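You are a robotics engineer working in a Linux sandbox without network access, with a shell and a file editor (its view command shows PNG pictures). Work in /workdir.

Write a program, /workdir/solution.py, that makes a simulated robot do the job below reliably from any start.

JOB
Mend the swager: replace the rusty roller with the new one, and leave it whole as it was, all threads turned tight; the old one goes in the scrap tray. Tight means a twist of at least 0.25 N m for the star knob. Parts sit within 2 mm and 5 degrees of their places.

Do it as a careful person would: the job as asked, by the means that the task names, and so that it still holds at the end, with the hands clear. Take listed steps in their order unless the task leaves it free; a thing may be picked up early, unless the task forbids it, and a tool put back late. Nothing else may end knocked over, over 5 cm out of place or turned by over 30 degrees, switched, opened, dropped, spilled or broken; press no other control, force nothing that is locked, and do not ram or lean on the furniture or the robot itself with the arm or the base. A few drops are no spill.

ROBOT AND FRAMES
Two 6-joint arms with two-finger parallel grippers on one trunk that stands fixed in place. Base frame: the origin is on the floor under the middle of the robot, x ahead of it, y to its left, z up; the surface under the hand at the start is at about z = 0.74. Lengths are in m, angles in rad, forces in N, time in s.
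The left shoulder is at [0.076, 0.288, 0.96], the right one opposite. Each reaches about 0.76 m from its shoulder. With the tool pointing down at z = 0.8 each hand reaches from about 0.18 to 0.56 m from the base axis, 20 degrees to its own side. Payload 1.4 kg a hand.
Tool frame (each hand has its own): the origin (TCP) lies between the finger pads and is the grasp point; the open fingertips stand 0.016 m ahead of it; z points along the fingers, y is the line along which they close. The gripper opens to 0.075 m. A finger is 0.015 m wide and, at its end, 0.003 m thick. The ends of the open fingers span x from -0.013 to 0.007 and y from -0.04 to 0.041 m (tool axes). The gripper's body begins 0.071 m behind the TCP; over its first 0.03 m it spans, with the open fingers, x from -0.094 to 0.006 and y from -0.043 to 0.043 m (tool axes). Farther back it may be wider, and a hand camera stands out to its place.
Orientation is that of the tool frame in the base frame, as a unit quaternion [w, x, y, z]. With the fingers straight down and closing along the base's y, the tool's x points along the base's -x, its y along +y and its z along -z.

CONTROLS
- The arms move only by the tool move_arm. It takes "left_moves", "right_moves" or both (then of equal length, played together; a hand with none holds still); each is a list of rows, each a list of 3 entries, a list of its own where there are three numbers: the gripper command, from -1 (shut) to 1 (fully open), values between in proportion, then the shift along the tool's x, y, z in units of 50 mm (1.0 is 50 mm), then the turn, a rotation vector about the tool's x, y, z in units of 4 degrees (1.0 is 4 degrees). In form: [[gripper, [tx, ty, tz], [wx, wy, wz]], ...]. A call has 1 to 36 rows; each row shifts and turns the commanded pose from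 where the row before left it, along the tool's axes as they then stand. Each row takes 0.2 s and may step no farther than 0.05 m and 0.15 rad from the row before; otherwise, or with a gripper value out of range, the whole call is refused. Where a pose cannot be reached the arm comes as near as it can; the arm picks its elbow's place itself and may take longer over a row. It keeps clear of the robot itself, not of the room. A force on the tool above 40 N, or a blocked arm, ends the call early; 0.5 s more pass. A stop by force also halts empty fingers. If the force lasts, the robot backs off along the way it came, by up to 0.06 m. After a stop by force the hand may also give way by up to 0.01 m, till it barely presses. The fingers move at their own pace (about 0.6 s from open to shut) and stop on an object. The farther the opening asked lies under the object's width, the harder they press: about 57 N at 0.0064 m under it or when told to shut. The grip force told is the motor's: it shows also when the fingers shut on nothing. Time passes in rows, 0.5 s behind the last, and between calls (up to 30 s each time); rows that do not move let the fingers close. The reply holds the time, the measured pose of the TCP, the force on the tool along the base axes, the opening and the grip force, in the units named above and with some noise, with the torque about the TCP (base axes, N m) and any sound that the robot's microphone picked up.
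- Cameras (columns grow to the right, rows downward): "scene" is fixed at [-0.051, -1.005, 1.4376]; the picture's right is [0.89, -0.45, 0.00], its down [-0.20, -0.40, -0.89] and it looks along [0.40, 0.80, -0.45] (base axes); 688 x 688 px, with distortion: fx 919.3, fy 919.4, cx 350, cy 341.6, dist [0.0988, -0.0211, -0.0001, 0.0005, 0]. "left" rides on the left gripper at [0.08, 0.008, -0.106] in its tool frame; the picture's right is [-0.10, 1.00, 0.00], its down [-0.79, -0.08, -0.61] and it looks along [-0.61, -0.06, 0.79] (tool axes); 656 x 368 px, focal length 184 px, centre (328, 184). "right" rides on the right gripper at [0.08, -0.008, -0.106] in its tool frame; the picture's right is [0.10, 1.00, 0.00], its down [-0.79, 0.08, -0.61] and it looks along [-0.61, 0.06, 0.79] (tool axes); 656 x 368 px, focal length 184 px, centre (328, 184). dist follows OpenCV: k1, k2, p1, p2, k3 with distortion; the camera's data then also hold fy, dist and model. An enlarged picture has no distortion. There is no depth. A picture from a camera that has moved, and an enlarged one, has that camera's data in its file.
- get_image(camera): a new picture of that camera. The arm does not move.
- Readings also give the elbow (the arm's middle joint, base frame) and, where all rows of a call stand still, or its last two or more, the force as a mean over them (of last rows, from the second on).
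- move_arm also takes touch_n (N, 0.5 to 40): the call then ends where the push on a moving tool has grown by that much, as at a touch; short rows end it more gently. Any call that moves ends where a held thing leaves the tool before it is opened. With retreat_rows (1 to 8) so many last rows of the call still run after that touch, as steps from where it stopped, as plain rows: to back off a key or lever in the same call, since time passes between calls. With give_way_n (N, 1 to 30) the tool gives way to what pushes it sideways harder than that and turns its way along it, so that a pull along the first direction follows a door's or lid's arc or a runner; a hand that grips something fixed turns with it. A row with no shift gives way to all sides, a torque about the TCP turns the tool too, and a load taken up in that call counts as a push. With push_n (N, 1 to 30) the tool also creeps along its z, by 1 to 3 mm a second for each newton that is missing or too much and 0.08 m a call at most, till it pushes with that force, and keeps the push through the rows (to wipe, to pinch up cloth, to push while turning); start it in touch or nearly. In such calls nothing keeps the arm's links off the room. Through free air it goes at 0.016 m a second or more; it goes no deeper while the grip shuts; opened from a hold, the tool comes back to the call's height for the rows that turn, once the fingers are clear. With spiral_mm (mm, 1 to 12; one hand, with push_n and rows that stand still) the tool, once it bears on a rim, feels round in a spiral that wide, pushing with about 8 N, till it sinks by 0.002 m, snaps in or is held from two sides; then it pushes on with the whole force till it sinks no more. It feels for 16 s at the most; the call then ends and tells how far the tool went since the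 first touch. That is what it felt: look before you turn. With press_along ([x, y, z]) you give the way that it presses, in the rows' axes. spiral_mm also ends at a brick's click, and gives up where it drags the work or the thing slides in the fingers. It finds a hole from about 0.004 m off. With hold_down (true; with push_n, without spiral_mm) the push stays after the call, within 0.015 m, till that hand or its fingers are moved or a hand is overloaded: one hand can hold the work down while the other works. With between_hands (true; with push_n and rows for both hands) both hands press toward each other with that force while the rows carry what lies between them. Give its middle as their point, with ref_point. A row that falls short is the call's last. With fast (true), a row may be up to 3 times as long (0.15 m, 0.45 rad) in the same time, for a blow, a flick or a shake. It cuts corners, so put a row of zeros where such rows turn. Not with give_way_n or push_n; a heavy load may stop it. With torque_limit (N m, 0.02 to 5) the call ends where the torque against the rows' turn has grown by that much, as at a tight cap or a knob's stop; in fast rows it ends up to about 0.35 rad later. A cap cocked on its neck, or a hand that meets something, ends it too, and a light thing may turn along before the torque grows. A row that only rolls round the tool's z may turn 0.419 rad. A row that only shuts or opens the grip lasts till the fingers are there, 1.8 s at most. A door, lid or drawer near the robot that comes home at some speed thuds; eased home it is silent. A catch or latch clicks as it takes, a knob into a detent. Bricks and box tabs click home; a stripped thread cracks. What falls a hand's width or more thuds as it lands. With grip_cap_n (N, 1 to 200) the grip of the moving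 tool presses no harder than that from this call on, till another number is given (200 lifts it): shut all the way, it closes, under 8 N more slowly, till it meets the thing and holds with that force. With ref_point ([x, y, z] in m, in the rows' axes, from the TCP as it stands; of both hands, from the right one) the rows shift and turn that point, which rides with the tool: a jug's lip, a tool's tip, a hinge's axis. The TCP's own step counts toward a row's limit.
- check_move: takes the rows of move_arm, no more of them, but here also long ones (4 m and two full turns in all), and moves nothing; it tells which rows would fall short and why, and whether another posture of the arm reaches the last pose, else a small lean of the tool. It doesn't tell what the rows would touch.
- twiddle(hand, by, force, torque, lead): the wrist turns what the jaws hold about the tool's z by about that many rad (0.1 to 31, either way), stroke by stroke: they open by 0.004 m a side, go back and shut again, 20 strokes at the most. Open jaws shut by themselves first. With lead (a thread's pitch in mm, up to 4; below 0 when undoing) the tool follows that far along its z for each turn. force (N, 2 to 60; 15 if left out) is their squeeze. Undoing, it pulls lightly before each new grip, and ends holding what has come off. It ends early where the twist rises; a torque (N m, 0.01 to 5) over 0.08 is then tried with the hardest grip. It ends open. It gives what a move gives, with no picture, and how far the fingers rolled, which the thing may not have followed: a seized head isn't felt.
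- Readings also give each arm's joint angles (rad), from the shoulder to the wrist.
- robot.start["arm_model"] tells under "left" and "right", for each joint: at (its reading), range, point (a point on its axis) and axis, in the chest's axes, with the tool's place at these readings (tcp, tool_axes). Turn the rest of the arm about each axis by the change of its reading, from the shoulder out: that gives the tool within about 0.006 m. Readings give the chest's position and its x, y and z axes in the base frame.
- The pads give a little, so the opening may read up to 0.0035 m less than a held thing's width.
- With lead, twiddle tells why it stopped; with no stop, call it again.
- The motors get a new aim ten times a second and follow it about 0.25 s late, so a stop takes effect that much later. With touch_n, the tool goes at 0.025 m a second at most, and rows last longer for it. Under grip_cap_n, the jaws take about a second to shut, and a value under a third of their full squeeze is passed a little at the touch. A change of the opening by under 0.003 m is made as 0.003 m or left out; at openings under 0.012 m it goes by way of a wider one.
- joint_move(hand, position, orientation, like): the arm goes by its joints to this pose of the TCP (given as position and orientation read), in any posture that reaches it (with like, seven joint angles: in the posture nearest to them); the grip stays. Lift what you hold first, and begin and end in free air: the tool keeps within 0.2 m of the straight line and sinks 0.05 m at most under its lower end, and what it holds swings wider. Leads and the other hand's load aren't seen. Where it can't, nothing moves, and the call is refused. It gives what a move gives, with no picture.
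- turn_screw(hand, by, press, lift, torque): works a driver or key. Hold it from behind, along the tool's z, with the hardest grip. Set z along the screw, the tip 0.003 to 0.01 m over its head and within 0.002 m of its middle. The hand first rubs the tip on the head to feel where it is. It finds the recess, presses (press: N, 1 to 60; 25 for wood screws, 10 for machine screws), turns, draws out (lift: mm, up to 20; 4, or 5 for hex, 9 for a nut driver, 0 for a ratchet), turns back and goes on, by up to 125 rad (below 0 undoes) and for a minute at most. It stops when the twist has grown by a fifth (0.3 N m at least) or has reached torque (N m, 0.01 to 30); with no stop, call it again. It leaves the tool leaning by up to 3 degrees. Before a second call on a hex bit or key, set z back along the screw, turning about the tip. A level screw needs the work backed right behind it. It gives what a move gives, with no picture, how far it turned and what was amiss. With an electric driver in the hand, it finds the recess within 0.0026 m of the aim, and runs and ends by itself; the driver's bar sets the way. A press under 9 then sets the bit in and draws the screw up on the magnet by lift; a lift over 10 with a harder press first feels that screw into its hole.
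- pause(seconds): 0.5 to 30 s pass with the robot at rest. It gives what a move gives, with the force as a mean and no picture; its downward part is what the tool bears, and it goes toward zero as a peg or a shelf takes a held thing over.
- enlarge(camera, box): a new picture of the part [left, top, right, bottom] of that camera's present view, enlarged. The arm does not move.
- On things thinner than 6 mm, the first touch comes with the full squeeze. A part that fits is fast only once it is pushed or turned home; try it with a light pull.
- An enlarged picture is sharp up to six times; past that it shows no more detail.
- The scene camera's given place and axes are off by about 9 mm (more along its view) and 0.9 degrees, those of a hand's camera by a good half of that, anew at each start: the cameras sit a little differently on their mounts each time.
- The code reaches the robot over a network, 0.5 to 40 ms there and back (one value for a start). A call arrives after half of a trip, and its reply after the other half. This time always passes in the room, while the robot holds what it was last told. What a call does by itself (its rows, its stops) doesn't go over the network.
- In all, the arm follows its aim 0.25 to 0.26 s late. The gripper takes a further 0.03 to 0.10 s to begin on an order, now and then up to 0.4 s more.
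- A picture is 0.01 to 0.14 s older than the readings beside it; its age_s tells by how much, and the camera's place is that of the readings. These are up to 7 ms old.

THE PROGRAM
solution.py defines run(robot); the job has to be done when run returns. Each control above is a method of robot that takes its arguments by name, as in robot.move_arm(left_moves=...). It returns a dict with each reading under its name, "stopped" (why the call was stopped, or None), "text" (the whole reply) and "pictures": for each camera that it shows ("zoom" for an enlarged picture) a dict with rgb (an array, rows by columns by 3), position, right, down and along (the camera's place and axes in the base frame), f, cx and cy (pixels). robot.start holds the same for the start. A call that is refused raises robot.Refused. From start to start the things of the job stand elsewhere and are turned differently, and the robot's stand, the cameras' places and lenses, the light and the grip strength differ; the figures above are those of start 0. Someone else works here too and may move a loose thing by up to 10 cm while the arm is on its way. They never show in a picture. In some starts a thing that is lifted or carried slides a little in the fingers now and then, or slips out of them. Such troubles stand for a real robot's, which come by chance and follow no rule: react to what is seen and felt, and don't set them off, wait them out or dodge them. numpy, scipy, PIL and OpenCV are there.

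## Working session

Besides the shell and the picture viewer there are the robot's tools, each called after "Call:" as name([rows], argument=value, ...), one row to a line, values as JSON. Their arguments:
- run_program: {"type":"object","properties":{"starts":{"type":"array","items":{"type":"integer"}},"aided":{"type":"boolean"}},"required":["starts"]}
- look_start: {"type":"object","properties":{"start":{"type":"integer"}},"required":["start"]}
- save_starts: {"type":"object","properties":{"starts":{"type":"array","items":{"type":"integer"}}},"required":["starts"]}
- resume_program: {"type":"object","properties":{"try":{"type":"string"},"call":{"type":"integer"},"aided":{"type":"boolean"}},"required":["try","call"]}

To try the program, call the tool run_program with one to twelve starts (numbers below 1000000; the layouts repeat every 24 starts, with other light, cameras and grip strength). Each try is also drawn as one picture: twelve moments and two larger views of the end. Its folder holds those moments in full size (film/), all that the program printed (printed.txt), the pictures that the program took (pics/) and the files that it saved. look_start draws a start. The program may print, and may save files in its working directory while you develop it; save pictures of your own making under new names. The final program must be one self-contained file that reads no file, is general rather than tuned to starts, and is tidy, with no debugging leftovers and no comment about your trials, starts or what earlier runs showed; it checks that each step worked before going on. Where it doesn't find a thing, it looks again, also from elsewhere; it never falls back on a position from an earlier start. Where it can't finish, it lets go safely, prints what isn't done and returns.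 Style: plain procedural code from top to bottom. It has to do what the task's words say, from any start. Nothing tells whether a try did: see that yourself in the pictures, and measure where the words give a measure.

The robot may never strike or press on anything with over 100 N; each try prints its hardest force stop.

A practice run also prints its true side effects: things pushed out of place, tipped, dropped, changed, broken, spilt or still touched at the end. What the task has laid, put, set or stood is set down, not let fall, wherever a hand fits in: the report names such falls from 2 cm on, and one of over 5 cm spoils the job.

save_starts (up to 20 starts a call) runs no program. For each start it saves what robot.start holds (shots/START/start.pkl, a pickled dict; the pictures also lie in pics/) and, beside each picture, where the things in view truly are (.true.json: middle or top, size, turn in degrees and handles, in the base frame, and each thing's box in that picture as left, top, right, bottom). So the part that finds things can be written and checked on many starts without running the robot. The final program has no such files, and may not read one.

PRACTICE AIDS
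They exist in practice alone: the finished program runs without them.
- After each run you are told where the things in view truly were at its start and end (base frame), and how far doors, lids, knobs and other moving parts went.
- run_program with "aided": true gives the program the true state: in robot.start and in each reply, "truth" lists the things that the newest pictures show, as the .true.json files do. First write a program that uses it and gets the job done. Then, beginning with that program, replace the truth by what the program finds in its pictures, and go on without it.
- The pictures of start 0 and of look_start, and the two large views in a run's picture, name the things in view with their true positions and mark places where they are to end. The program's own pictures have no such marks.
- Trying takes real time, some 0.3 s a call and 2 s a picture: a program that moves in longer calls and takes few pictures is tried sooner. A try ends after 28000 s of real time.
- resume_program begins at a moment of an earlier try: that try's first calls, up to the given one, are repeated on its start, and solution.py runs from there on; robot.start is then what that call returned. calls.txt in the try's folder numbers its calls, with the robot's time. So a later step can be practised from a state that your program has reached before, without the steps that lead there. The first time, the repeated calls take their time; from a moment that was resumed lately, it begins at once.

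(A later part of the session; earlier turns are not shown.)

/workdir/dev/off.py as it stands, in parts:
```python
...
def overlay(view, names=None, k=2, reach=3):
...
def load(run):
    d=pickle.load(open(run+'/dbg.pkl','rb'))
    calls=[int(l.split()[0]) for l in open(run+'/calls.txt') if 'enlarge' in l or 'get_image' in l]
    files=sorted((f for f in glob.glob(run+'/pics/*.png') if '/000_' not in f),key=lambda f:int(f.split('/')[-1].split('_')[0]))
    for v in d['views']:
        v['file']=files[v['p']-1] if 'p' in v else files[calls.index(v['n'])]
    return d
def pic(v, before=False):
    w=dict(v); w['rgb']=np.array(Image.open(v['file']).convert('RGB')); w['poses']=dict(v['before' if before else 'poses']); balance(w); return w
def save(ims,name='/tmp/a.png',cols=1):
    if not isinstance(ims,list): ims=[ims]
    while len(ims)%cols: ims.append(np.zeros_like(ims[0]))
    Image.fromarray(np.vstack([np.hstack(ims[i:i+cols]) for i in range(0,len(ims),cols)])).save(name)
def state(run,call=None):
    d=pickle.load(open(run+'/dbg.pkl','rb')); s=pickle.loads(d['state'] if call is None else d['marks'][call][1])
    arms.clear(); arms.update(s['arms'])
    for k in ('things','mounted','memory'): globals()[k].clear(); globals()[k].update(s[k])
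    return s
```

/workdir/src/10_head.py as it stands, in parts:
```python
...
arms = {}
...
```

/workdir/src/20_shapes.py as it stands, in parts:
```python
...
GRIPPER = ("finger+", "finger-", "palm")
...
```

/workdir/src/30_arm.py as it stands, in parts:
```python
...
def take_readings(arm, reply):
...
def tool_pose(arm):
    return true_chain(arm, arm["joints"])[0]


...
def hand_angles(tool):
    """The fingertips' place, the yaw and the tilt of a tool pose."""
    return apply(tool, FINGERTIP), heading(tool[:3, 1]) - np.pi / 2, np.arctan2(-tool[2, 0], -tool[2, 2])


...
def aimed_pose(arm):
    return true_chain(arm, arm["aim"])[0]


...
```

Call:
run_program(starts=[1,2,5,0,8,13], aided=true)

```text
start 1: the program ran to its end; ended at 413 s after 248 calls; force stops 0; side effects: none; picture: runs/016_start1/film.png
truly, at the start (base frame, m): new roller middle [0.413, 0.264, 0.752], turned -156.0 degrees; black roller middle [0.43, -0.028, 0.792], turned -90.0 degrees; beading disc middle [0.43, 0.05, 0.801], turned -90.0 degrees; ring spacer middle [0.43, 0.05, 0.83], turned -90.0 degrees; bronze collar middle [0.43, 0.128, 0.82], turned -90.0 degrees; bronze collar middle [0.43, -0.028, 0.82], turned -90.0 degrees; bridge bar middle [0.43, 0.05, 0.843], turned -90.0 degrees; star knob middle [0.43, 0.05, 0.862], turned -90.0 degrees; rusty roller middle [0.43, 0.128, 0.792], turned -90.0 degrees; scrap tray top [0.327, -0.234, 0.744], turned -62.0 degrees; scrap tray middle [0.327, -0.234, 0.752], turned -62.0 degrees; leaflet middle [0.689, -0.078, 0.873], turned -82.0 degrees
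truly, at the end (base frame, m): new roller middle [0.413, 0.264, 0.752], turned -156.0 degrees; black roller middle [0.43, -0.028, 0.792], turned -90.0 degrees; beading disc middle [0.295, 0.268, 0.761], turned -128.0 degrees; ring spacer middle [0.414, 0.383, 0.747], turned -46.0 degrees; bronze collar middle [0.453, 0.441, 0.756], turned -39.0 degrees; bronze collar middle [0.43, -0.028, 0.82], turned -90.0 degrees; bridge bar middle [0.377, 0.441, 0.745], turned 55.0 degrees; rusty roller middle [0.339, -0.252, 0.756], turned -119.0 degrees; scrap tray top [0.327, -0.234, 0.744], turned -62.0 degrees; scrap tray middle [0.327, -0.234, 0.752], turned -62.0 degrees; leaflet middle [0.689, -0.078, 0.873], turned -82.0 degrees
  -4. ]
[223 381s] look_at False  rusty roller est [ -87.4 -302.7   12. ] tilt [0. 0.] yaw 162 true [-91.0, -302.0, 16.0, -119.0, 0] err [ 3.6 -0.7 -4. ]
[227 387s] look_at False rusty:0.12/127 rusty roller est [ 31.  398.5  12. ] tilt [0. 0.] yaw 44 true [-91.0, -302.0, 16.0, -119.0, 0] err [122.  700.5  -4. ]
[228 387s] look_at False rusty:0.16/25 rusty roller est [  63.5 -133.9   12. ] tilt [0. 0.] yaw 139 true [-91.0, -302.0, 16.0, -119.0, 0] err [154.5 168.1  -4. ]
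[229 387s] look_at False  rusty roller est [ -83.6 -316.1   12. ] tilt [0. 0.] yaw 111 true [-91.0, -302.0, 16.0, -119.0, 0] err [  7.4 -14.1  -4. ]
[233 393s] look_at False  rusty roller est [ -79.3 -287.4   12. ] tilt [0. 0.] yaw 136 true [-91.0, -302.0, 16.0, -119.0, 0] err [11.7 14.6 -4. ]
[237 398s] look_at False  rusty roller est [ -88.9 -306.7   12. ] tilt [0. 0.] yaw 99 true [-91.0, -302.0, 16.0, -119.0, 0] err [ 2.1 -4.7 -4. ]
[238 398s] look_at False rusty:0.00/34 rusty roller est [  22.  -173.7   12. ] tilt [0. 0.] yaw 102 true [-91.0, -302.0, 16.0, -119.0, 0] err [113.  128.3  -4. ]
[242 405s] look_at False  rusty roller est [ 30.2 -40.5  12. ] tilt [0. 0.] yaw 40 true [-91.0, -302.0, 16.0, -119.0, 0] err [121.2 261.5  -4. ]
[246 413s] look_at False  rusty roller est [  35.8 -122.3   12. ] tilt [0. 0.] yaw 128 true [-91.0, -302.0, 16.0, -119.0, 0] err [126.8 179.7  -4. ]
[247 413s] look_at False  rusty roller est [ -89.1 -313.4   12. ] tilt [0. 0.] yaw 102 true [-91.0, -302.0, 16.0, -119.0, 0] err [  1.9 -11.4  -4. ]
[248 413s] look_at False rusty:0.12/50 rusty roller est [ 292.8 -244.6   12. ] tilt [0. 0.] yaw 117 true [-91.0, -302.0, 16.0, -119.0, 0] err [383.8  57.4  -4. ]
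Traceback (most recent call last):
  File "solution.py", line 1318, in run
    step(name)
    ~~~~^^^^^^
  File "solution.py", line 1296, in deliver
    scrap(arm)
    ~~~~~^^^^^
  File "solution.py", line 1196, in scrap
    raise Astray("rusty roller", "does not stand where it was put")
<run_path>.Astray: ('rusty roller', 'does not stand where it was put')

During handling of the above exception, another exception occurred:

Traceback (most recent call last):
  File "solution.py", line 1389, in run
    try: _run(Spy(robot))
         ~~~~^^^^^^^^^^^^
  File "solution.py", line 1323, in run
    search(astray.args[0])
    ~~~~~~^^^^^^^^^^^^^^^^
  File "solution.py", line 994, in search
    raise Trouble("the %s was not found" % name)
<run_path>.Trouble: the rusty roller was not found
[248 413s] real time 385

start 2: the program ran to its end; ended at 343 s after 203 calls; force stops 0; side effects: swager worn is still touched; picture: runs/016_start2/film.png
truly, at the start (base frame, m): new roller middle [0.596, 0.275, 0.752], turned 59.0 degrees; black roller middle [0.48, 0.022, 0.792], turned -90.0 degrees; beading disc middle [0.48, 0.1, 0.801], turned -90.0 degrees; ring spacer middle [0.48, 0.1, 0.83], turned -90.0 degrees; bronze collar middle [0.48, 0.178, 0.82], turned -90.0 degrees; bronze collar middle [0.48, 0.022, 0.82], turned -90.0 degrees; bridge bar middle [0.48, 0.1, 0.843], turned -90.0 degrees; star knob middle [0.48, 0.1, 0.862], turned -90.0 degrees; rusty roller middle [0.48, 0.178, 0.792], turned -90.0 degrees; scrap tray top [0.489, -0.194, 0.744], turned -127.0 degrees; scrap tray middle [0.489, -0.194, 0.752], turned -127.0 degrees
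truly, at the end (base frame, m): new roller middle [0.596, 0.275, 0.752], turned 59.0 degrees; black roller middle [0.48, 0.022, 0.792], turned -90.0 degrees; beading disc middle [0.402, 0.315, 0.761], turned -57.0 degrees; ring spacer middle [0.303, 0.373, 0.747], turned 4.0 degrees; bronze collar middle [0.485, 0.397, 0.756], turned -62.0 degrees; bronze collar middle [0.48, 0.022, 0.82], turned -90.0 degrees; bridge bar middle [0.494, 0.488, 0.745], turned 23.0 degrees; star knob middle [0.284, 0.449, 0.754], turned 5.0 degrees; rusty roller middle [0.462, 0.183, 0.866], turned -91.0 degrees; scrap tray top [0.489, -0.194, 0.744], turned -127.0 degrees; leaflet middle [0.766, 0.138, 0.873], turned -92.0 degrees; scrap tray middle [0.489, -0.194, 0.752], turned -127.0 degrees
01]
[152 273s] hold tip [ 0.  78.  78.3] yaw -15.2 tilt 17.2 w 22.7 F [0.3 1.  0.4] T [0.02 0.   0.  ]
[154 276s] held True colla:0.89/99 collar est [ -2.2  78.5 130.7] tilt [-1.3 -0. ] yaw -15 true [-3.0, 79.0, 131.0, -90.0, 1] err [ 0.8 -0.5 -0.3]
[161 285s] look_at True colla:0.94/134 collar est [  5.9 301.8  16.2] tilt [0. 0.] yaw 13 true [5.0, 297.0, 16.0, -62.0, 0] err [0.9 4.8 0.2]
[161 285s] == take_off spacer
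[163 289s]    sight left innov [ 0.84  2.26 -0.41  0.13 -0.05  0.22] left [-0.11  0.15 -0.01 -0.01 -0.06  0.13]
[168 294s] approached left tip [-0.9 -0.4 86.5] yaw -30.0 tilt 17.2 w 47.7 F [ 0.4  0.  -0.7] T [0. 0. 0.]
[169 294s] hold tip [-0.  -0.3 87.9] yaw -30.1 tilt 17.1 w 30.7 F [-0.6  0.5  0.5] T [ 0.02 -0.02  0.01]
[171 297s] held True space:0.97/112 spacer est [  0.6  -0.8 137. ] tilt [-1.8  0.1] yaw -30 true [0.0, 0.0, 137.0, -90.0, 1] err [ 0.6 -0.8 -0. ]
[178 307s] look_at True space:0.98/146 spacer est [-179.5  281.7    6.3] tilt [0. 0.] yaw 64 true [-177.0, 273.0, 7.0, 4.0, 0] err [-2.5  8.7 -0.7]
[178 307s] == take_off disc
[180 311s]    sight left innov [-0.33  0.   -0.24  0.21 -0.21 -0.05] left [-0.27 -0.17 -0.08  0.14 -0.17 -0.01]
[184 315s] approached left tip [-0.2 -0.4 72.7] yaw -30.1 tilt 17.0 w 55.7 F [-0.1  0.8  0. ] T [ 0.01 -0.01  0.01]
[185 317s] hold tip [-0.1 -0.5 72.8] yaw -30.1 tilt 16.9 w 39.4 F [-0.8  0.9 -0.2] T [-0.04 -0.01  0.03]
[188 321s] held True disc:0.76/247 disc est [ -4.    2.7 157.3] tilt [-0.5  0.3] yaw -30 true [-5.0, 2.0, 156.0, -90.0, 1] err [1.  0.7 1.3]
[195 330s] look_at True disc:0.98/224 disc est [-78.7 220.4  21. ] tilt [0. 0.] yaw 3 true [-78.0, 215.0, 21.0, -57.0, 0] err [-0.7  5.4  0. ]
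[195 330s] == deliver rusty roller
[197 334s]    sight left innov [ 0.58 -1.05 -0.85 -0.09  0.05 -0.28] left [ 0.14  0.07 -0.15 -0.05 -0.04 -0.1 ]
[200 337s] approached left tip [ 0.6 77.8 49.6] yaw -15.2 tilt 45.7 w 68.2 F [-0.1  0.2  0.3] T [0.03 0.   0.01]
[201 339s] hold tip [-0.4 78.8 49. ] yaw -14.9 tilt 46.0 w 51.2 F [-0.6  0.   1.4] T [0.02 0.11 0.  ]
Traceback (most recent call last):
  File "solution.py", line 1389, in run
    try: _run(Spy(robot))
         ~~~~^^^^^^^^^^^^
  File "solution.py", line 1318, in run
    step(name)
    ~~~~^^^^^^
  File "solution.py", line 1294, in deliver
    arm = pick(name, goal_of(name))
  File "solution.py", line 1149, in pick
    raise Trouble("the %s sticks on its post" % name)
<run_path>.Trouble: the rusty roller sticks on its post
[203 343s] real time 321

start 5: the program ran to its end; ended at 382 s after 227 calls; force stops 0; side effects: swager worn is still touched; picture: runs/016_start5/film.png
truly, at the start (base frame, m): new roller middle [0.552, 0.168, 0.752], turned -11.0 degrees; black roller middle [0.48, -0.078, 0.792], turned -90.0 degrees; beading disc middle [0.48, 0.0, 0.801], turned -90.0 degrees; ring spacer middle [0.48, 0.0, 0.83], turned -90.0 degrees; bronze collar middle [0.48, 0.078, 0.82], turned -90.0 degrees; bronze collar middle [0.48, -0.078, 0.82], turned -90.0 degrees; bridge bar middle [0.48, 0.0, 0.843], turned -90.0 degrees; star knob middle [0.48, 0.0, 0.862], turned -90.0 degrees; rusty roller middle [0.48, 0.078, 0.792], turned -90.0 degrees; scrap tray top [0.368, -0.271, 0.744], turned -102.0 degrees; scrap tray middle [0.368, -0.271, 0.752], turned -102.0 degrees
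truly, at the end (base frame, m): new roller middle [0.552, 0.168, 0.752], turned -11.0 degrees; black roller middle [0.48, -0.078, 0.792], turned -90.0 degrees; beading disc middle [0.482, 0.295, 0.761], turned -60.0 degrees; ring spacer middle [0.419, 0.395, 0.747], turned -40.0 degrees; bronze collar middle [0.34, 0.392, 0.756], turned -11.0 degrees; bronze collar middle [0.48, -0.078, 0.82], turned -90.0 degrees; bridge bar middle [0.443, 0.457, 0.745], turned -6.0 degrees; star knob middle [0.286, 0.451, 0.754], turned 65.0 degrees; rusty roller middle [0.467, 0.085, 0.865], turned -87.0 degrees; scrap tray top [0.368, -0.271, 0.744], turned -102.0 degrees; leaflet middle [0.755, 0.025, 0.873], turned -101.0 degrees; scrap tray middle [0.368, -0.271, 0.752], turned -102.0 degrees
r does not stand where it was put.
[178 317s] == astray
[183 322s] look_at False space:0.14/78 spacer est [-277.5 -293.2    7. ] tilt [0. 0.] yaw 94 true [-53.0, 395.0, 7.0, -46.0, 0] err [-224.5 -688.2    0. ]
[186 325s] look_at True space:1.00/67 spacer est [-51.1 397.    3.9] tilt [0. 0.] yaw 39 true [-53.0, 395.0, 7.0, -46.0, 0] err [ 1.9  2.  -3.1]
[186 325s] == take_off spacer
[188 329s] look_at True space:0.97/130 spacer est [-53.2 400.6   6.3] tilt [0. 0.] yaw 39 true [-53.0, 395.0, 7.0, -46.0, 0] err [-0.2  5.6 -0.7]
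[192 333s] approached left tip [-53.8 400.2   3.2] yaw 9.2 tilt 17.1 w 47.8 F [-0.4  0.3  0.6] T [0.04 0.02 0.  ]
[193 334s] hold tip [-53.9 400.6   3.2] yaw 9.3 tilt 17.1 w 30.8 F [ 0.3 -0.2 -0.5] T [-0.01 -0.02  0.02]
[195 335s] held True space:0.60/113 spacer est [-53.9 400.   22.8] tilt [-6.4  0.3] yaw 9 true [-57.0, 395.0, 27.0, -46.0, 0] err [ 3.1  5.  -4.2]
[202 343s] look_at True space:0.91/147 spacer est [-60.8 401.5   6.8] tilt [0. 0.] yaw 16 true [-61.0, 395.0, 7.0, -40.0, 0] err [ 0.2  6.5 -0.2]
[202 343s] == take_off disc
[204 348s]    sight left innov [-0.3   0.12 -0.23 -0.04 -0.22 -0.08] left [-0.25  0.1  -0.1  -0.04 -0.18 -0.06]
[207 352s] approached left tip [-0.3 -0.1 72.9] yaw -30.1 tilt 28.7 w 55.6 F [-1.3  0.2  1. ] T [ 0.02 -0.03  0.01]
[208 353s] hold tip [ 0.3  0.9 72.8] yaw -30.0 tilt 28.5 w 39.6 F [0.3 0.8 1.2] T [ 0.09  0.05 -0.01]
[211 358s] held True disc:0.71/263 disc est [ -6.9   5.3 149.5] tilt [-1.   0.3] yaw -30 true [-7.0, 5.0, 149.0, -90.0, 1] err [0.1 0.3 0.5]
[218 367s] look_at True disc:0.97/231 disc est [  2.2 299.1  21.3] tilt [0. 0.] yaw 0 true [2.0, 295.0, 21.0, -60.0, 0] err [0.2 4.1 0.3]
[218 367s] == deliver rusty roller
[220 371s]    sight left innov [ 0.12 -0.23 -0.52 -0.04 -0.01 -0.21] left [ 0.11  0.04 -0.17 -0.06 -0.1  -0.12]
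[224 376s] approached left tip [ 0.8 77.8 50.4] yaw -30.2 tilt 51.6 w 67.6 F [0.1 1.2 0.6] T [-0.03 -0.05  0.01]
[225 377s] hold tip [ 1.2 78.4 50.6] yaw -30.1 tilt 51.6 w 51.2 F [-1.4  0.8  1. ] T [-0.04  0.03 -0.03]
Traceback (most recent call last):
  File "solution.py", line 1389, in run
    try: _run(Spy(robot))
         ~~~~^^^^^^^^^^^^
  File "solution.py", line 1318, in run
    step(name)
    ~~~~^^^^^^
  File "solution.py", line 1294, in deliver
    arm = pick(name, goal_of(name))
  File "solution.py", line 1149, in pick
    raise Trouble("the %s sticks on its post" % name)
<run_path>.Trouble: the rusty roller sticks on its post
[227 382s] real time 362

start 0: the program ran to its end; ended at 352 s after 195 calls; force stops 0; side effects: none; picture: runs/016_start0/film.png
truly, at the start (base frame, m): new roller middle [0.529, 0.267, 0.752], turned 114.0 degrees; black roller middle [0.48, -0.078, 0.792], turned -90.0 degrees; beading disc middle [0.48, 0.0, 0.801], turned -90.0 degrees; ring spacer middle [0.48, 0.0, 0.83], turned -90.0 degrees; bronze collar middle [0.48, 0.078, 0.82], turned -90.0 degrees; bronze collar middle [0.48, -0.078, 0.82], turned -90.0 degrees; bridge bar middle [0.48, 0.0, 0.843], turned -90.0 degrees; star knob middle [0.48, 0.0, 0.862], turned -90.0 degrees; rusty roller middle [0.48, 0.078, 0.792], turned -90.0 degrees; scrap tray top [0.413, -0.27, 0.744], turned -108.0 degrees; scrap tray middle [0.413, -0.27, 0.752], turned -108.0 degrees
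truly, at the end (base frame, m): new roller middle [0.529, 0.267, 0.752], turned 114.0 degrees; black roller middle [0.48, -0.078, 0.792], turned -90.0 degrees; beading disc middle [0.48, 0.0, 0.801], turned -90.0 degrees; ring spacer middle [0.424, 0.378, 0.747], turned -48.0 degrees; bronze collar middle [0.342, 0.396, 0.756], turned -10.0 degrees; bronze collar middle [0.48, -0.078, 0.82], turned -90.0 degrees; bridge bar middle [0.447, 0.458, 0.745], turned -6.0 degrees; star knob middle [0.288, 0.448, 0.754], turned 63.0 degrees; rusty roller middle [0.48, 0.078, 0.792], turned -90.0 degrees; scrap tray top [0.413, -0.27, 0.744], turned -108.0 degrees; scrap tray middle [0.413, -0.27, 0.752], turned -108.0 degrees; leaflet middle [0.774, 0.007, 0.873], turned -97.0 degrees
e_off collar
[145 274s]    sight left innov [-2.23 -2.82  0.53 -0.31 -0.34 -0.07] left [-0.54 -0.07  0.03 -0.02 -0.25  0.01]
[148 278s] approached left tip [-0.9 78.  78.1] yaw -30.0 tilt 22.7 w 40.0 F [-0.4  0.4  0. ] T [-0.03 -0.03  0.04]
[149 279s] hold tip [-1.1 77.6 78.1] yaw -30.0 tilt 22.7 w 23.2 F [-0.4  0.3  0.1] T [-0.01  0.01  0.01]
[151 281s] held True colla:0.92/100 collar est [ -2.5  78.3 131.4] tilt [-2.5 -0. ] yaw -30 true [-3.0, 80.0, 132.0, -90.0, 1] err [ 0.5 -1.7 -0.6]
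[158 292s] look_at True colla:0.98/136 collar est [-140.3  399.8   15.7] tilt [0. 0.] yaw 49 true [-138.0, 396.0, 16.0, -10.0, 0] err [-2.3  3.8 -0.3]
[158 292s] == take_off spacer
[160 297s]    sight left innov [ 0.34  1.14 -0.51 -0.07 -0.41 -0.01] left [-0.44  0.22 -0.08 -0.09 -0.27 -0.05]
[162 299s] approached left tip [-0.5 -0.2 89.4] yaw -30.1 tilt 28.6 w 47.2 F [ 0.9 -1.5 -0.5] T [0.02 0.   0.01]
[163 300s] hold tip [-0.4  0.2 89.2] yaw -30.2 tilt 28.5 w 30.8 F [-1.   0.8 -0.4] T [ 0.02 -0.01  0.03]
[165 302s] held True space:0.80/107 spacer est [ -0.3   0.1 133.8] tilt [-2.2 -0. ] yaw -30 true [-2.0, 1.0, 133.0, -90.0, 1] err [ 1.7 -0.9  0.8]
[172 313s] look_at False space:0.45/139 spacer est [-56.2 380.5   7. ] tilt [0. 0.] yaw 12 true [-56.0, 378.0, 7.0, -48.0, 0] err [-0.2  2.5  0. ]
The spacer does not stand where it was put.
[172 313s] == astray
[182 327s] look_at False space:0.20/30 spacer est [-262.  -80.    7.] tilt [0. 0.] yaw 89 true [-56.0, 378.0, 7.0, -48.0, 0] err [-206. -458.   -0.]
[192 344s] look_at False  spacer est [-0.2 61.9  7. ] tilt [0. 0.] yaw 110 true [-56.0, 378.0, 7.0, -48.0, 0] err [  55.8 -316.1   -0. ]
Traceback (most recent call last):
  File "solution.py", line 1318, in run
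    step(name)
    ~~~~^^^^^^
  File "solution.py", line 1288, in take_off
    park(pick(name, None), goal_of(name))
    ~~~~^^^^^^^^^^^^^^^^^^^^^^^^^^^^^^^^^
  File "solution.py", line 1173, in park
    raise Astray(name, "does not stand where it was put")
<run_path>.Astray: ('spacer', 'does not stand where it was put')

During handling of the above exception, another exception occurred:

Traceback (most recent call last):
  File "solution.py", line 1389, in run
    try: _run(Spy(robot))
         ~~~~^^^^^^^^^^^^
  File "solution.py", line 1323, in run
    search(astray.args[0])
    ~~~~~~^^^^^^^^^^^^^^^^
  File "solution.py", line 994, in search
    raise Trouble("the %s was not found" % name)
<run_path>.Trouble: the spacer was not found
[195 352s] real time 322

start 8: the program ran to its end; ended at 346 s after 194 calls; force stops 0; side effects: none; picture: runs/016_start8/film.png
truly, at the start (base frame, m): new roller middle [0.541, -0.062, 0.752], turned 46.0 degrees; black roller middle [0.43, -0.178, 0.792], turned -90.0 degrees; beading disc middle [0.43, -0.1, 0.801], turned -90.0 degrees; ring spacer middle [0.43, -0.1, 0.83], turned -90.0 degrees; bronze collar middle [0.43, -0.022, 0.82], turned -90.0 degrees; bronze collar middle [0.43, -0.178, 0.82], turned -90.0 degrees; bridge bar middle [0.43, -0.1, 0.843], turned -90.0 degrees; star knob middle [0.43, -0.1, 0.862], turned -90.0 degrees; rusty roller middle [0.43, -0.022, 0.792], turned -90.0 degrees; scrap tray top [0.419, -0.374, 0.744], turned -124.0 degrees; scrap tray middle [0.419, -0.374, 0.752], turned -124.0 degrees
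truly, at the end (base frame, m): new roller middle [0.541, -0.062, 0.752], turned 46.0 degrees; black roller middle [0.43, -0.178, 0.792], turned -90.0 degrees; beading disc middle [0.43, -0.1, 0.801], turned -90.0 degrees; ring spacer middle [0.43, -0.1, 0.83], turned -90.0 degrees; bronze collar middle [0.458, 0.295, 0.756], turned -45.0 degrees; bronze collar middle [0.43, -0.178, 0.82], turned -90.0 degrees; bridge bar middle [0.401, 0.357, 0.745], turned 10.0 degrees; star knob middle [0.313, -0.455, 0.754], turned -120.0 degrees; rusty roller middle [0.43, -0.022, 0.792], turned -90.0 degrees; scrap tray top [0.419, -0.374, 0.744], turned -124.0 degrees; scrap tray middle [0.419, -0.374, 0.752], turned -124.0 degrees; leaflet middle [0.724, -0.077, 0.873], turned -82.0 degrees
31.2 F [-2.5  0.2  0.6] T [-0.09 -0.04 -0.01]
[135 256s] held True bar:0.98/199 bar est [ -3.2   3.1 139.6] tilt [-1.2 -0.9] yaw -90 true [-4.0, 3.0, 139.0, -90.0, 2] err [0.8 0.1 0.6]
[142 267s] look_at True bar:1.00/209 bar est [-35.2 462.4   4.9] tilt [0. 0.] yaw 11 true [-29.0, 457.0, 5.0, 10.0, 0] err [-6.2  5.4 -0.1]
[142 267s] == take_off collar
[144 271s]    sight left innov [-0.81 -1.14  0.34 -0.32 -0.38 -0.07] left [-0.44  0.09 -0.04 -0.07 -0.23 -0.  ]
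[149 276s] approached left tip [-0.2 76.5 78.9] yaw -44.9 tilt 22.9 w 40.1 F [-0.1  1.1 -0.4] T [-0.02  0.05  0.  ]
[150 277s] hold tip [ 0.3 77.  79. ] yaw -44.8 tilt 22.9 w 22.6 F [0.3 0.1 0.5] T [-0.01  0.06 -0.01]
[153 281s] held True colla:0.84/103 collar est [ -1.2  79.3 145.3] tilt [-2.7 -0.2] yaw -45 true [-3.0, 80.0, 146.0, -90.0, 1] err [ 1.8 -0.7 -0.7]
[160 291s] look_at True colla:0.98/137 collar est [ 25.2 399.8  14.6] tilt [0. 0.] yaw 0 true [28.0, 395.0, 16.0, -45.0, 0] err [-2.8  4.8 -1.4]
[160 291s] == take_off spacer
[162 296s]    sight left innov [-1.17 -0.12 -1.29 -0.22 -0.19 -0.17] left [-0.28  0.03 -0.2  -0.09 -0.18 -0.08]
[167 301s] approached left tip [-0.7  0.2 86.1] yaw -45.3 tilt 34.0 w 47.7 F [ 0.7 -0.5  0.3] T [ 0.05  0.01 -0.05]
The spacer is not between the fingers.
[170 304s] == astray
[176 312s] look_at False space:0.15/61 spacer est [-268.6  394.6    7. ] tilt [0. 0.] yaw 90 true [0.0, -0.0, 90.0, -90.0, 0] err [-268.6  394.6  -83. ]
[194 346s] look_at False space:0.35/40 spacer est [182.2 601.7   7. ] tilt [0. 0.] yaw 4 true [0.0, -0.0, 90.0, -90.0, 0] err [182.2 601.7 -83. ]
Traceback (most recent call last):
  File "solution.py", line 1318, in run
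    step(name)
    ~~~~^^^^^^
  File "solution.py", line 1288, in take_off
    park(pick(name, None), goal_of(name))
         ~~~~^^^^^^^^^^^^
  File "solution.py", line 1142, in pick
    grip(arm, name)
    ~~~~^^^^^^^^^^^
  File "solution.py", line 1084, in grip
    raise Astray(name, "is not between the fingers")
<run_path>.Astray: ('spacer', 'is not between the fingers')

During handling of the above exception, another exception occurred:

Traceback (most recent call last):
  File "solution.py", line 1389, in run
    try: _run(Spy(robot))
         ~~~~^^^^^^^^^^^^
  File "solution.py", line 1323, in run
    search(astray.args[0])
    ~~~~~~^^^^^^^^^^^^^^^^
  File "solution.py", line 994, in search
    raise Trouble("the %s was not found" % name)
<run_path>.Trouble: the spacer was not found
[194 346s] real time 319

start 13: the program ran to its end; ended at 361 s after 203 calls; force stops 0; side effects: none; picture: runs/016_start13/film.png
truly, at the start (base frame, m): new roller middle [0.358, 0.288, 0.752], turned 37.0 degrees; black roller middle [0.43, -0.128, 0.792], turned -90.0 degrees; beading disc middle [0.43, -0.05, 0.801], turned -90.0 degrees; ring spacer middle [0.43, -0.05, 0.83], turned -90.0 degrees; bronze collar middle [0.43, 0.028, 0.82], turned -90.0 degrees; bronze collar middle [0.43, -0.128, 0.82], turned -90.0 degrees; bridge bar middle [0.43, -0.05, 0.843], turned -90.0 degrees; star knob middle [0.43, -0.05, 0.862], turned -90.0 degrees; rusty roller middle [0.43, 0.028, 0.792], turned -90.0 degrees; scrap tray top [0.313, -0.241, 0.744], turned -121.0 degrees; scrap tray middle [0.313, -0.241, 0.752], turned -121.0 degrees
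truly, at the end (base frame, m): new roller middle [0.358, 0.288, 0.752], turned 37.0 degrees; black roller middle [0.43, -0.128, 0.792], turned -90.0 degrees; beading disc middle [0.43, -0.05, 0.801], turned -90.0 degrees; ring spacer middle [0.456, 0.425, 0.747], turned -27.0 degrees; bronze collar middle [0.395, 0.426, 0.756], turned -40.0 degrees; bronze collar middle [0.43, -0.128, 0.82], turned -90.0 degrees; bridge bar middle [0.412, 0.224, 0.745], turned 46.0 degrees; star knob middle [0.316, 0.398, 0.754], turned 53.0 degrees; rusty roller middle [0.43, 0.028, 0.792], turned -90.0 degrees; scrap tray top [0.313, -0.241, 0.744], turned -121.0 degrees; leaflet middle [0.673, -0.093, 0.873], turned -80.0 degrees; scrap tray middle [0.313, -0.241, 0.752], turned -121.0 degrees
rue bar:1.00/198 bar est [-20.1 278.9   4. ] tilt [0. 0.] yaw 46 true [-18.0, 274.0, 5.0, 46.0, 0] err [-2.1  4.9 -1. ]
[149 276s] == take_off collar
[151 280s]    sight left innov [-1.19 -1.24  0.26 -0.2  -0.33 -0.01] left [-0.43  0.02 -0.01 -0.04 -0.22  0.01]
[153 282s] approached left tip [-0.5 77.8 80.3] yaw -29.9 tilt 17.1 w 39.5 F [-1.   0.4 -0.7] T [ 0.01 -0.04 -0.02]
[154 283s] hold tip [ 0.4 77.9 80.7] yaw -30.1 tilt 17.4 w 23.1 F [-0.5  1.1  2.1] T [ 0.   -0.04  0.01]
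[157 287s] held True colla:0.78/129 collar est [ -1.5  79.2 144.8] tilt [-2.8 -0.3] yaw -30 true [-3.0, 80.0, 146.0, -91.0, 2] err [ 1.5 -0.8 -1.2]
[165 298s] look_at True colla:1.00/137 collar est [-37.5 480.7  13.3] tilt [0. 0.] yaw 21 true [-35.0, 476.0, 16.0, -40.0, 0] err [-2.5  4.7 -2.7]
[165 298s] == take_off spacer
[167 303s]    sight left innov [-0.5   0.85 -0.77  0.   -0.12 -0.03] left [-0.24  0.13 -0.08 -0.03 -0.12 -0.02]
[170 307s] approached left tip [-0.7 -0.1 86.9] yaw -45.0 tilt 22.9 w 47.0 F [ 0.3  0.8 -0.1] T [0.01 0.01 0.01]
[171 308s] hold tip [ 0.   0.4 86.4] yaw -44.9 tilt 22.8 w 30.1 F [-0.4  0.7 -0.4] T [ 0.03 -0.01 -0.01]
[173 310s] held True space:0.84/114 spacer est [  1.   -1.3 133.7] tilt [-1.6  0.1] yaw -45 true [0.0, -1.0, 134.0, -90.0, 1] err [ 1.  -0.3 -0.3]
[181 323s] look_at False space:0.41/143 spacer est [ 24.  481.5   7. ] tilt [0. 0.] yaw 18 true [26.0, 475.0, 7.0, -27.0, 0] err [-2.   6.5  0. ]
The spacer does not stand where it was put.
[181 323s] == astray
[186 327s] look_at False space:0.17/71 spacer est [-273.1 -199.7    7. ] tilt [0. 0.] yaw 90 true [26.0, 475.0, 7.0, -27.0, 0] err [-299.1 -674.7    0. ]
Traceback (most recent call last):
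  File "solution.py", line 1318, in run
    step(name)
    ~~~~^^^^^^
  File "solution.py", line 1288, in take_off
    park(pick(name, None), goal_of(name))
    ~~~~^^^^^^^^^^^^^^^^^^^^^^^^^^^^^^^^^
  File "solution.py", line 1173, in park
    raise Astray(name, "does not stand where it was put")
<run_path>.Astray: ('spacer', 'does not stand where it was put')

During handling of the above exception, another exception occurred:

Traceback (most recent call last):
  File "solution.py", line 1389, in run
    try: _run(Spy(robot))
         ~~~~^^^^^^^^^^^^
  File "solution.py", line 1323, in run
    search(astray.args[0])
    ~~~~~~^^^^^^^^^^^^^^^^
  File "solution.py", line 994, in search
    raise Trouble("the %s was not found" % name)
<run_path>.Trouble: the spacer was not found
[203 361s] real time 336
```

```bash
cd /workdir/dev && cat > q.py <<'E'
from off import *
ims=[]
for k,ns in ((1,(211,212,213,214)),(0,(172,)),(13,(181,)),(5,(178,195))):
    d=load('../runs/016_start%d'%k)
    last={v['n']:v for v in d['views']}
    if k==1: ns=[n for n in last if 200<n<220][:3]; print(ns)
    for n in ns: ims.append(overlay(pic(last[n]),set(last[n]['poses'])-set(GRIPPER),1))
save(ims[:8],cols=3)
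for k in (2,5,1):
    d=load('../runs/016_start%d'%k); s=state('../runs/016_start%d'%k); arm=arms['left']
    calls=d['calls'][-4:] if k!=1 else d['calls'][194:204]
    for c in calls:
        if c[0]!='move_arm': print(c[0]); continue
        side='left' if 'left_moves' in c[1] else 'right'; arm=arms[side]
        take_readings(arm,c[2]); print(k,side,len(c[1][side+'_moves']),(hand_angles(tool_pose(arm))[0]*1000).round(1),np.degrees(hand_angles(tool_pose(arm))[1:]),arm['joints'],arm['force'],arm['width'],c[2]['text'][:0])
    print('aim',hand_angles(aimed_pose(arm))[0]*1000,arm['aim'])
E
python q.py; grep -n "bar" ../runs/016_start2/printed.txt | cut -c1-200
```

```text
[203, 204, 206]
2 left 2 [ 0.6 77.8 49.6] [-15.17  45.7 ] [ 0.3   0.42  2.3  -0.41  1.59  0.05] [-0.1  0.2  0.3] 0.0682 
2 left 1 [-0.4 78.8 49. ] [-14.92  45.95] [ 0.3   0.42  2.31 -0.43  1.6   0.05] [-0.6  0.   1.4] 0.0512 
2 left 12 [ -5.8  80.4 121.3] [-15.01  44.11] [ 0.3   0.2   2.21 -0.06  1.6   0.05] [-0.2  0.2 -1.1] 0.0512 
2 left 4 [-18.1  84.3 123.4] [-15.06  40.52] [0.3  0.18 2.18 0.05 1.6  0.05] [-0.3 -0.8 -4.2] 0.0512 
aim [  0.55  77.83 150.61] [0.3  0.15 2.15 0.01 1.59 0.05]
5 left 2 [ 0.8 77.8 50.4] [-30.16  51.6 ] [ 0.47  0.55  2.19 -0.47  1.51  0.  ] [0.1 1.2 0.6] 0.0676 
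5 left 1 [ 1.2 78.4 50.6] [-30.15  51.63] [ 0.47  0.55  2.19 -0.48  1.52 -0.  ] [-1.4  0.8  1. ] 0.0512 
5 left 12 [ -2.1  80.6 122.2] [-30.15  50.07] [ 0.46  0.34  2.1  -0.15  1.51 -0.  ] [ 1.2 -0.6 -3.8] 0.0508 
5 left 5 [-13.3  85.2 124.9] [-30.3   46.81] [ 0.47  0.31  2.09 -0.05  1.51 -0.  ] [-0.3  0.1 -4.6] 0.0508 
aim [  0.78  77.77 151.39] [ 0.47  0.28  2.07 -0.09  1.51  0.  ]
1 left 1 [ 0.3 79.4 48.9] [-29.74  40.39] [ 0.42  0.35  2.35 -0.3   1.49 -0.09] [-1.2  0.7  0.5] 0.0512 
1 left 12 [ -5.4  82.1 121.6] [-29.75  38.29] [ 0.42  0.14  2.22  0.08  1.49 -0.09] [-0.4  0.4 -2.2] 0.051 
1 left 5 [-14.9  86.4 127. ] [-29.75  35.52] [ 0.42  0.12  2.19  0.18  1.49 -0.09] [ 0.6 -0.2 -4.5] 0.051 
enlarge
1 left 17 [-103.9 -280.9   42.7] [-61.27  35.22] [1.12 0.99 1.16 0.33 1.58 0.04] [-0.1  2.1 -3.9] 0.051 
enlarge
1 left 26 [-150.5  349.4  252.3] [-0.74  4.75] [-0.39 -0.06  1.75  1.33  1.52 -0.41] [ 0.4  0.4 -4.2] 0.051 
1 right 4 [-142.1 -443.1  260.5] [6.5  5.76] [-0.35 -0.09  1.74  1.37  1.49 -0.47] [-0.1 -0.4  0.4] 0.075 
get_image
enlarge
aim [-142.45 -443.29  260.52] [-0.35 -0.09  1.74  1.37  1.49 -0.46]
12:[129 240s] == take_off bar
16:[139 255s] held True bar:0.99/183 bar est [ -3.1   2.  144.7] tilt [-0.4 -1. ] yaw -90 true [-3.0, 2.0, 144.0, -90.0, 1] err [-0.1 -0.   0.7]
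17:[146 265s] look_at True bar:1.00/192 bar est [-38.5 361.    5.3] tilt [0. 0.] yaw 23 true [-39.0, 350.0, 5.0, 22.0, 0] err [ 0.5 11.   0.3]
```

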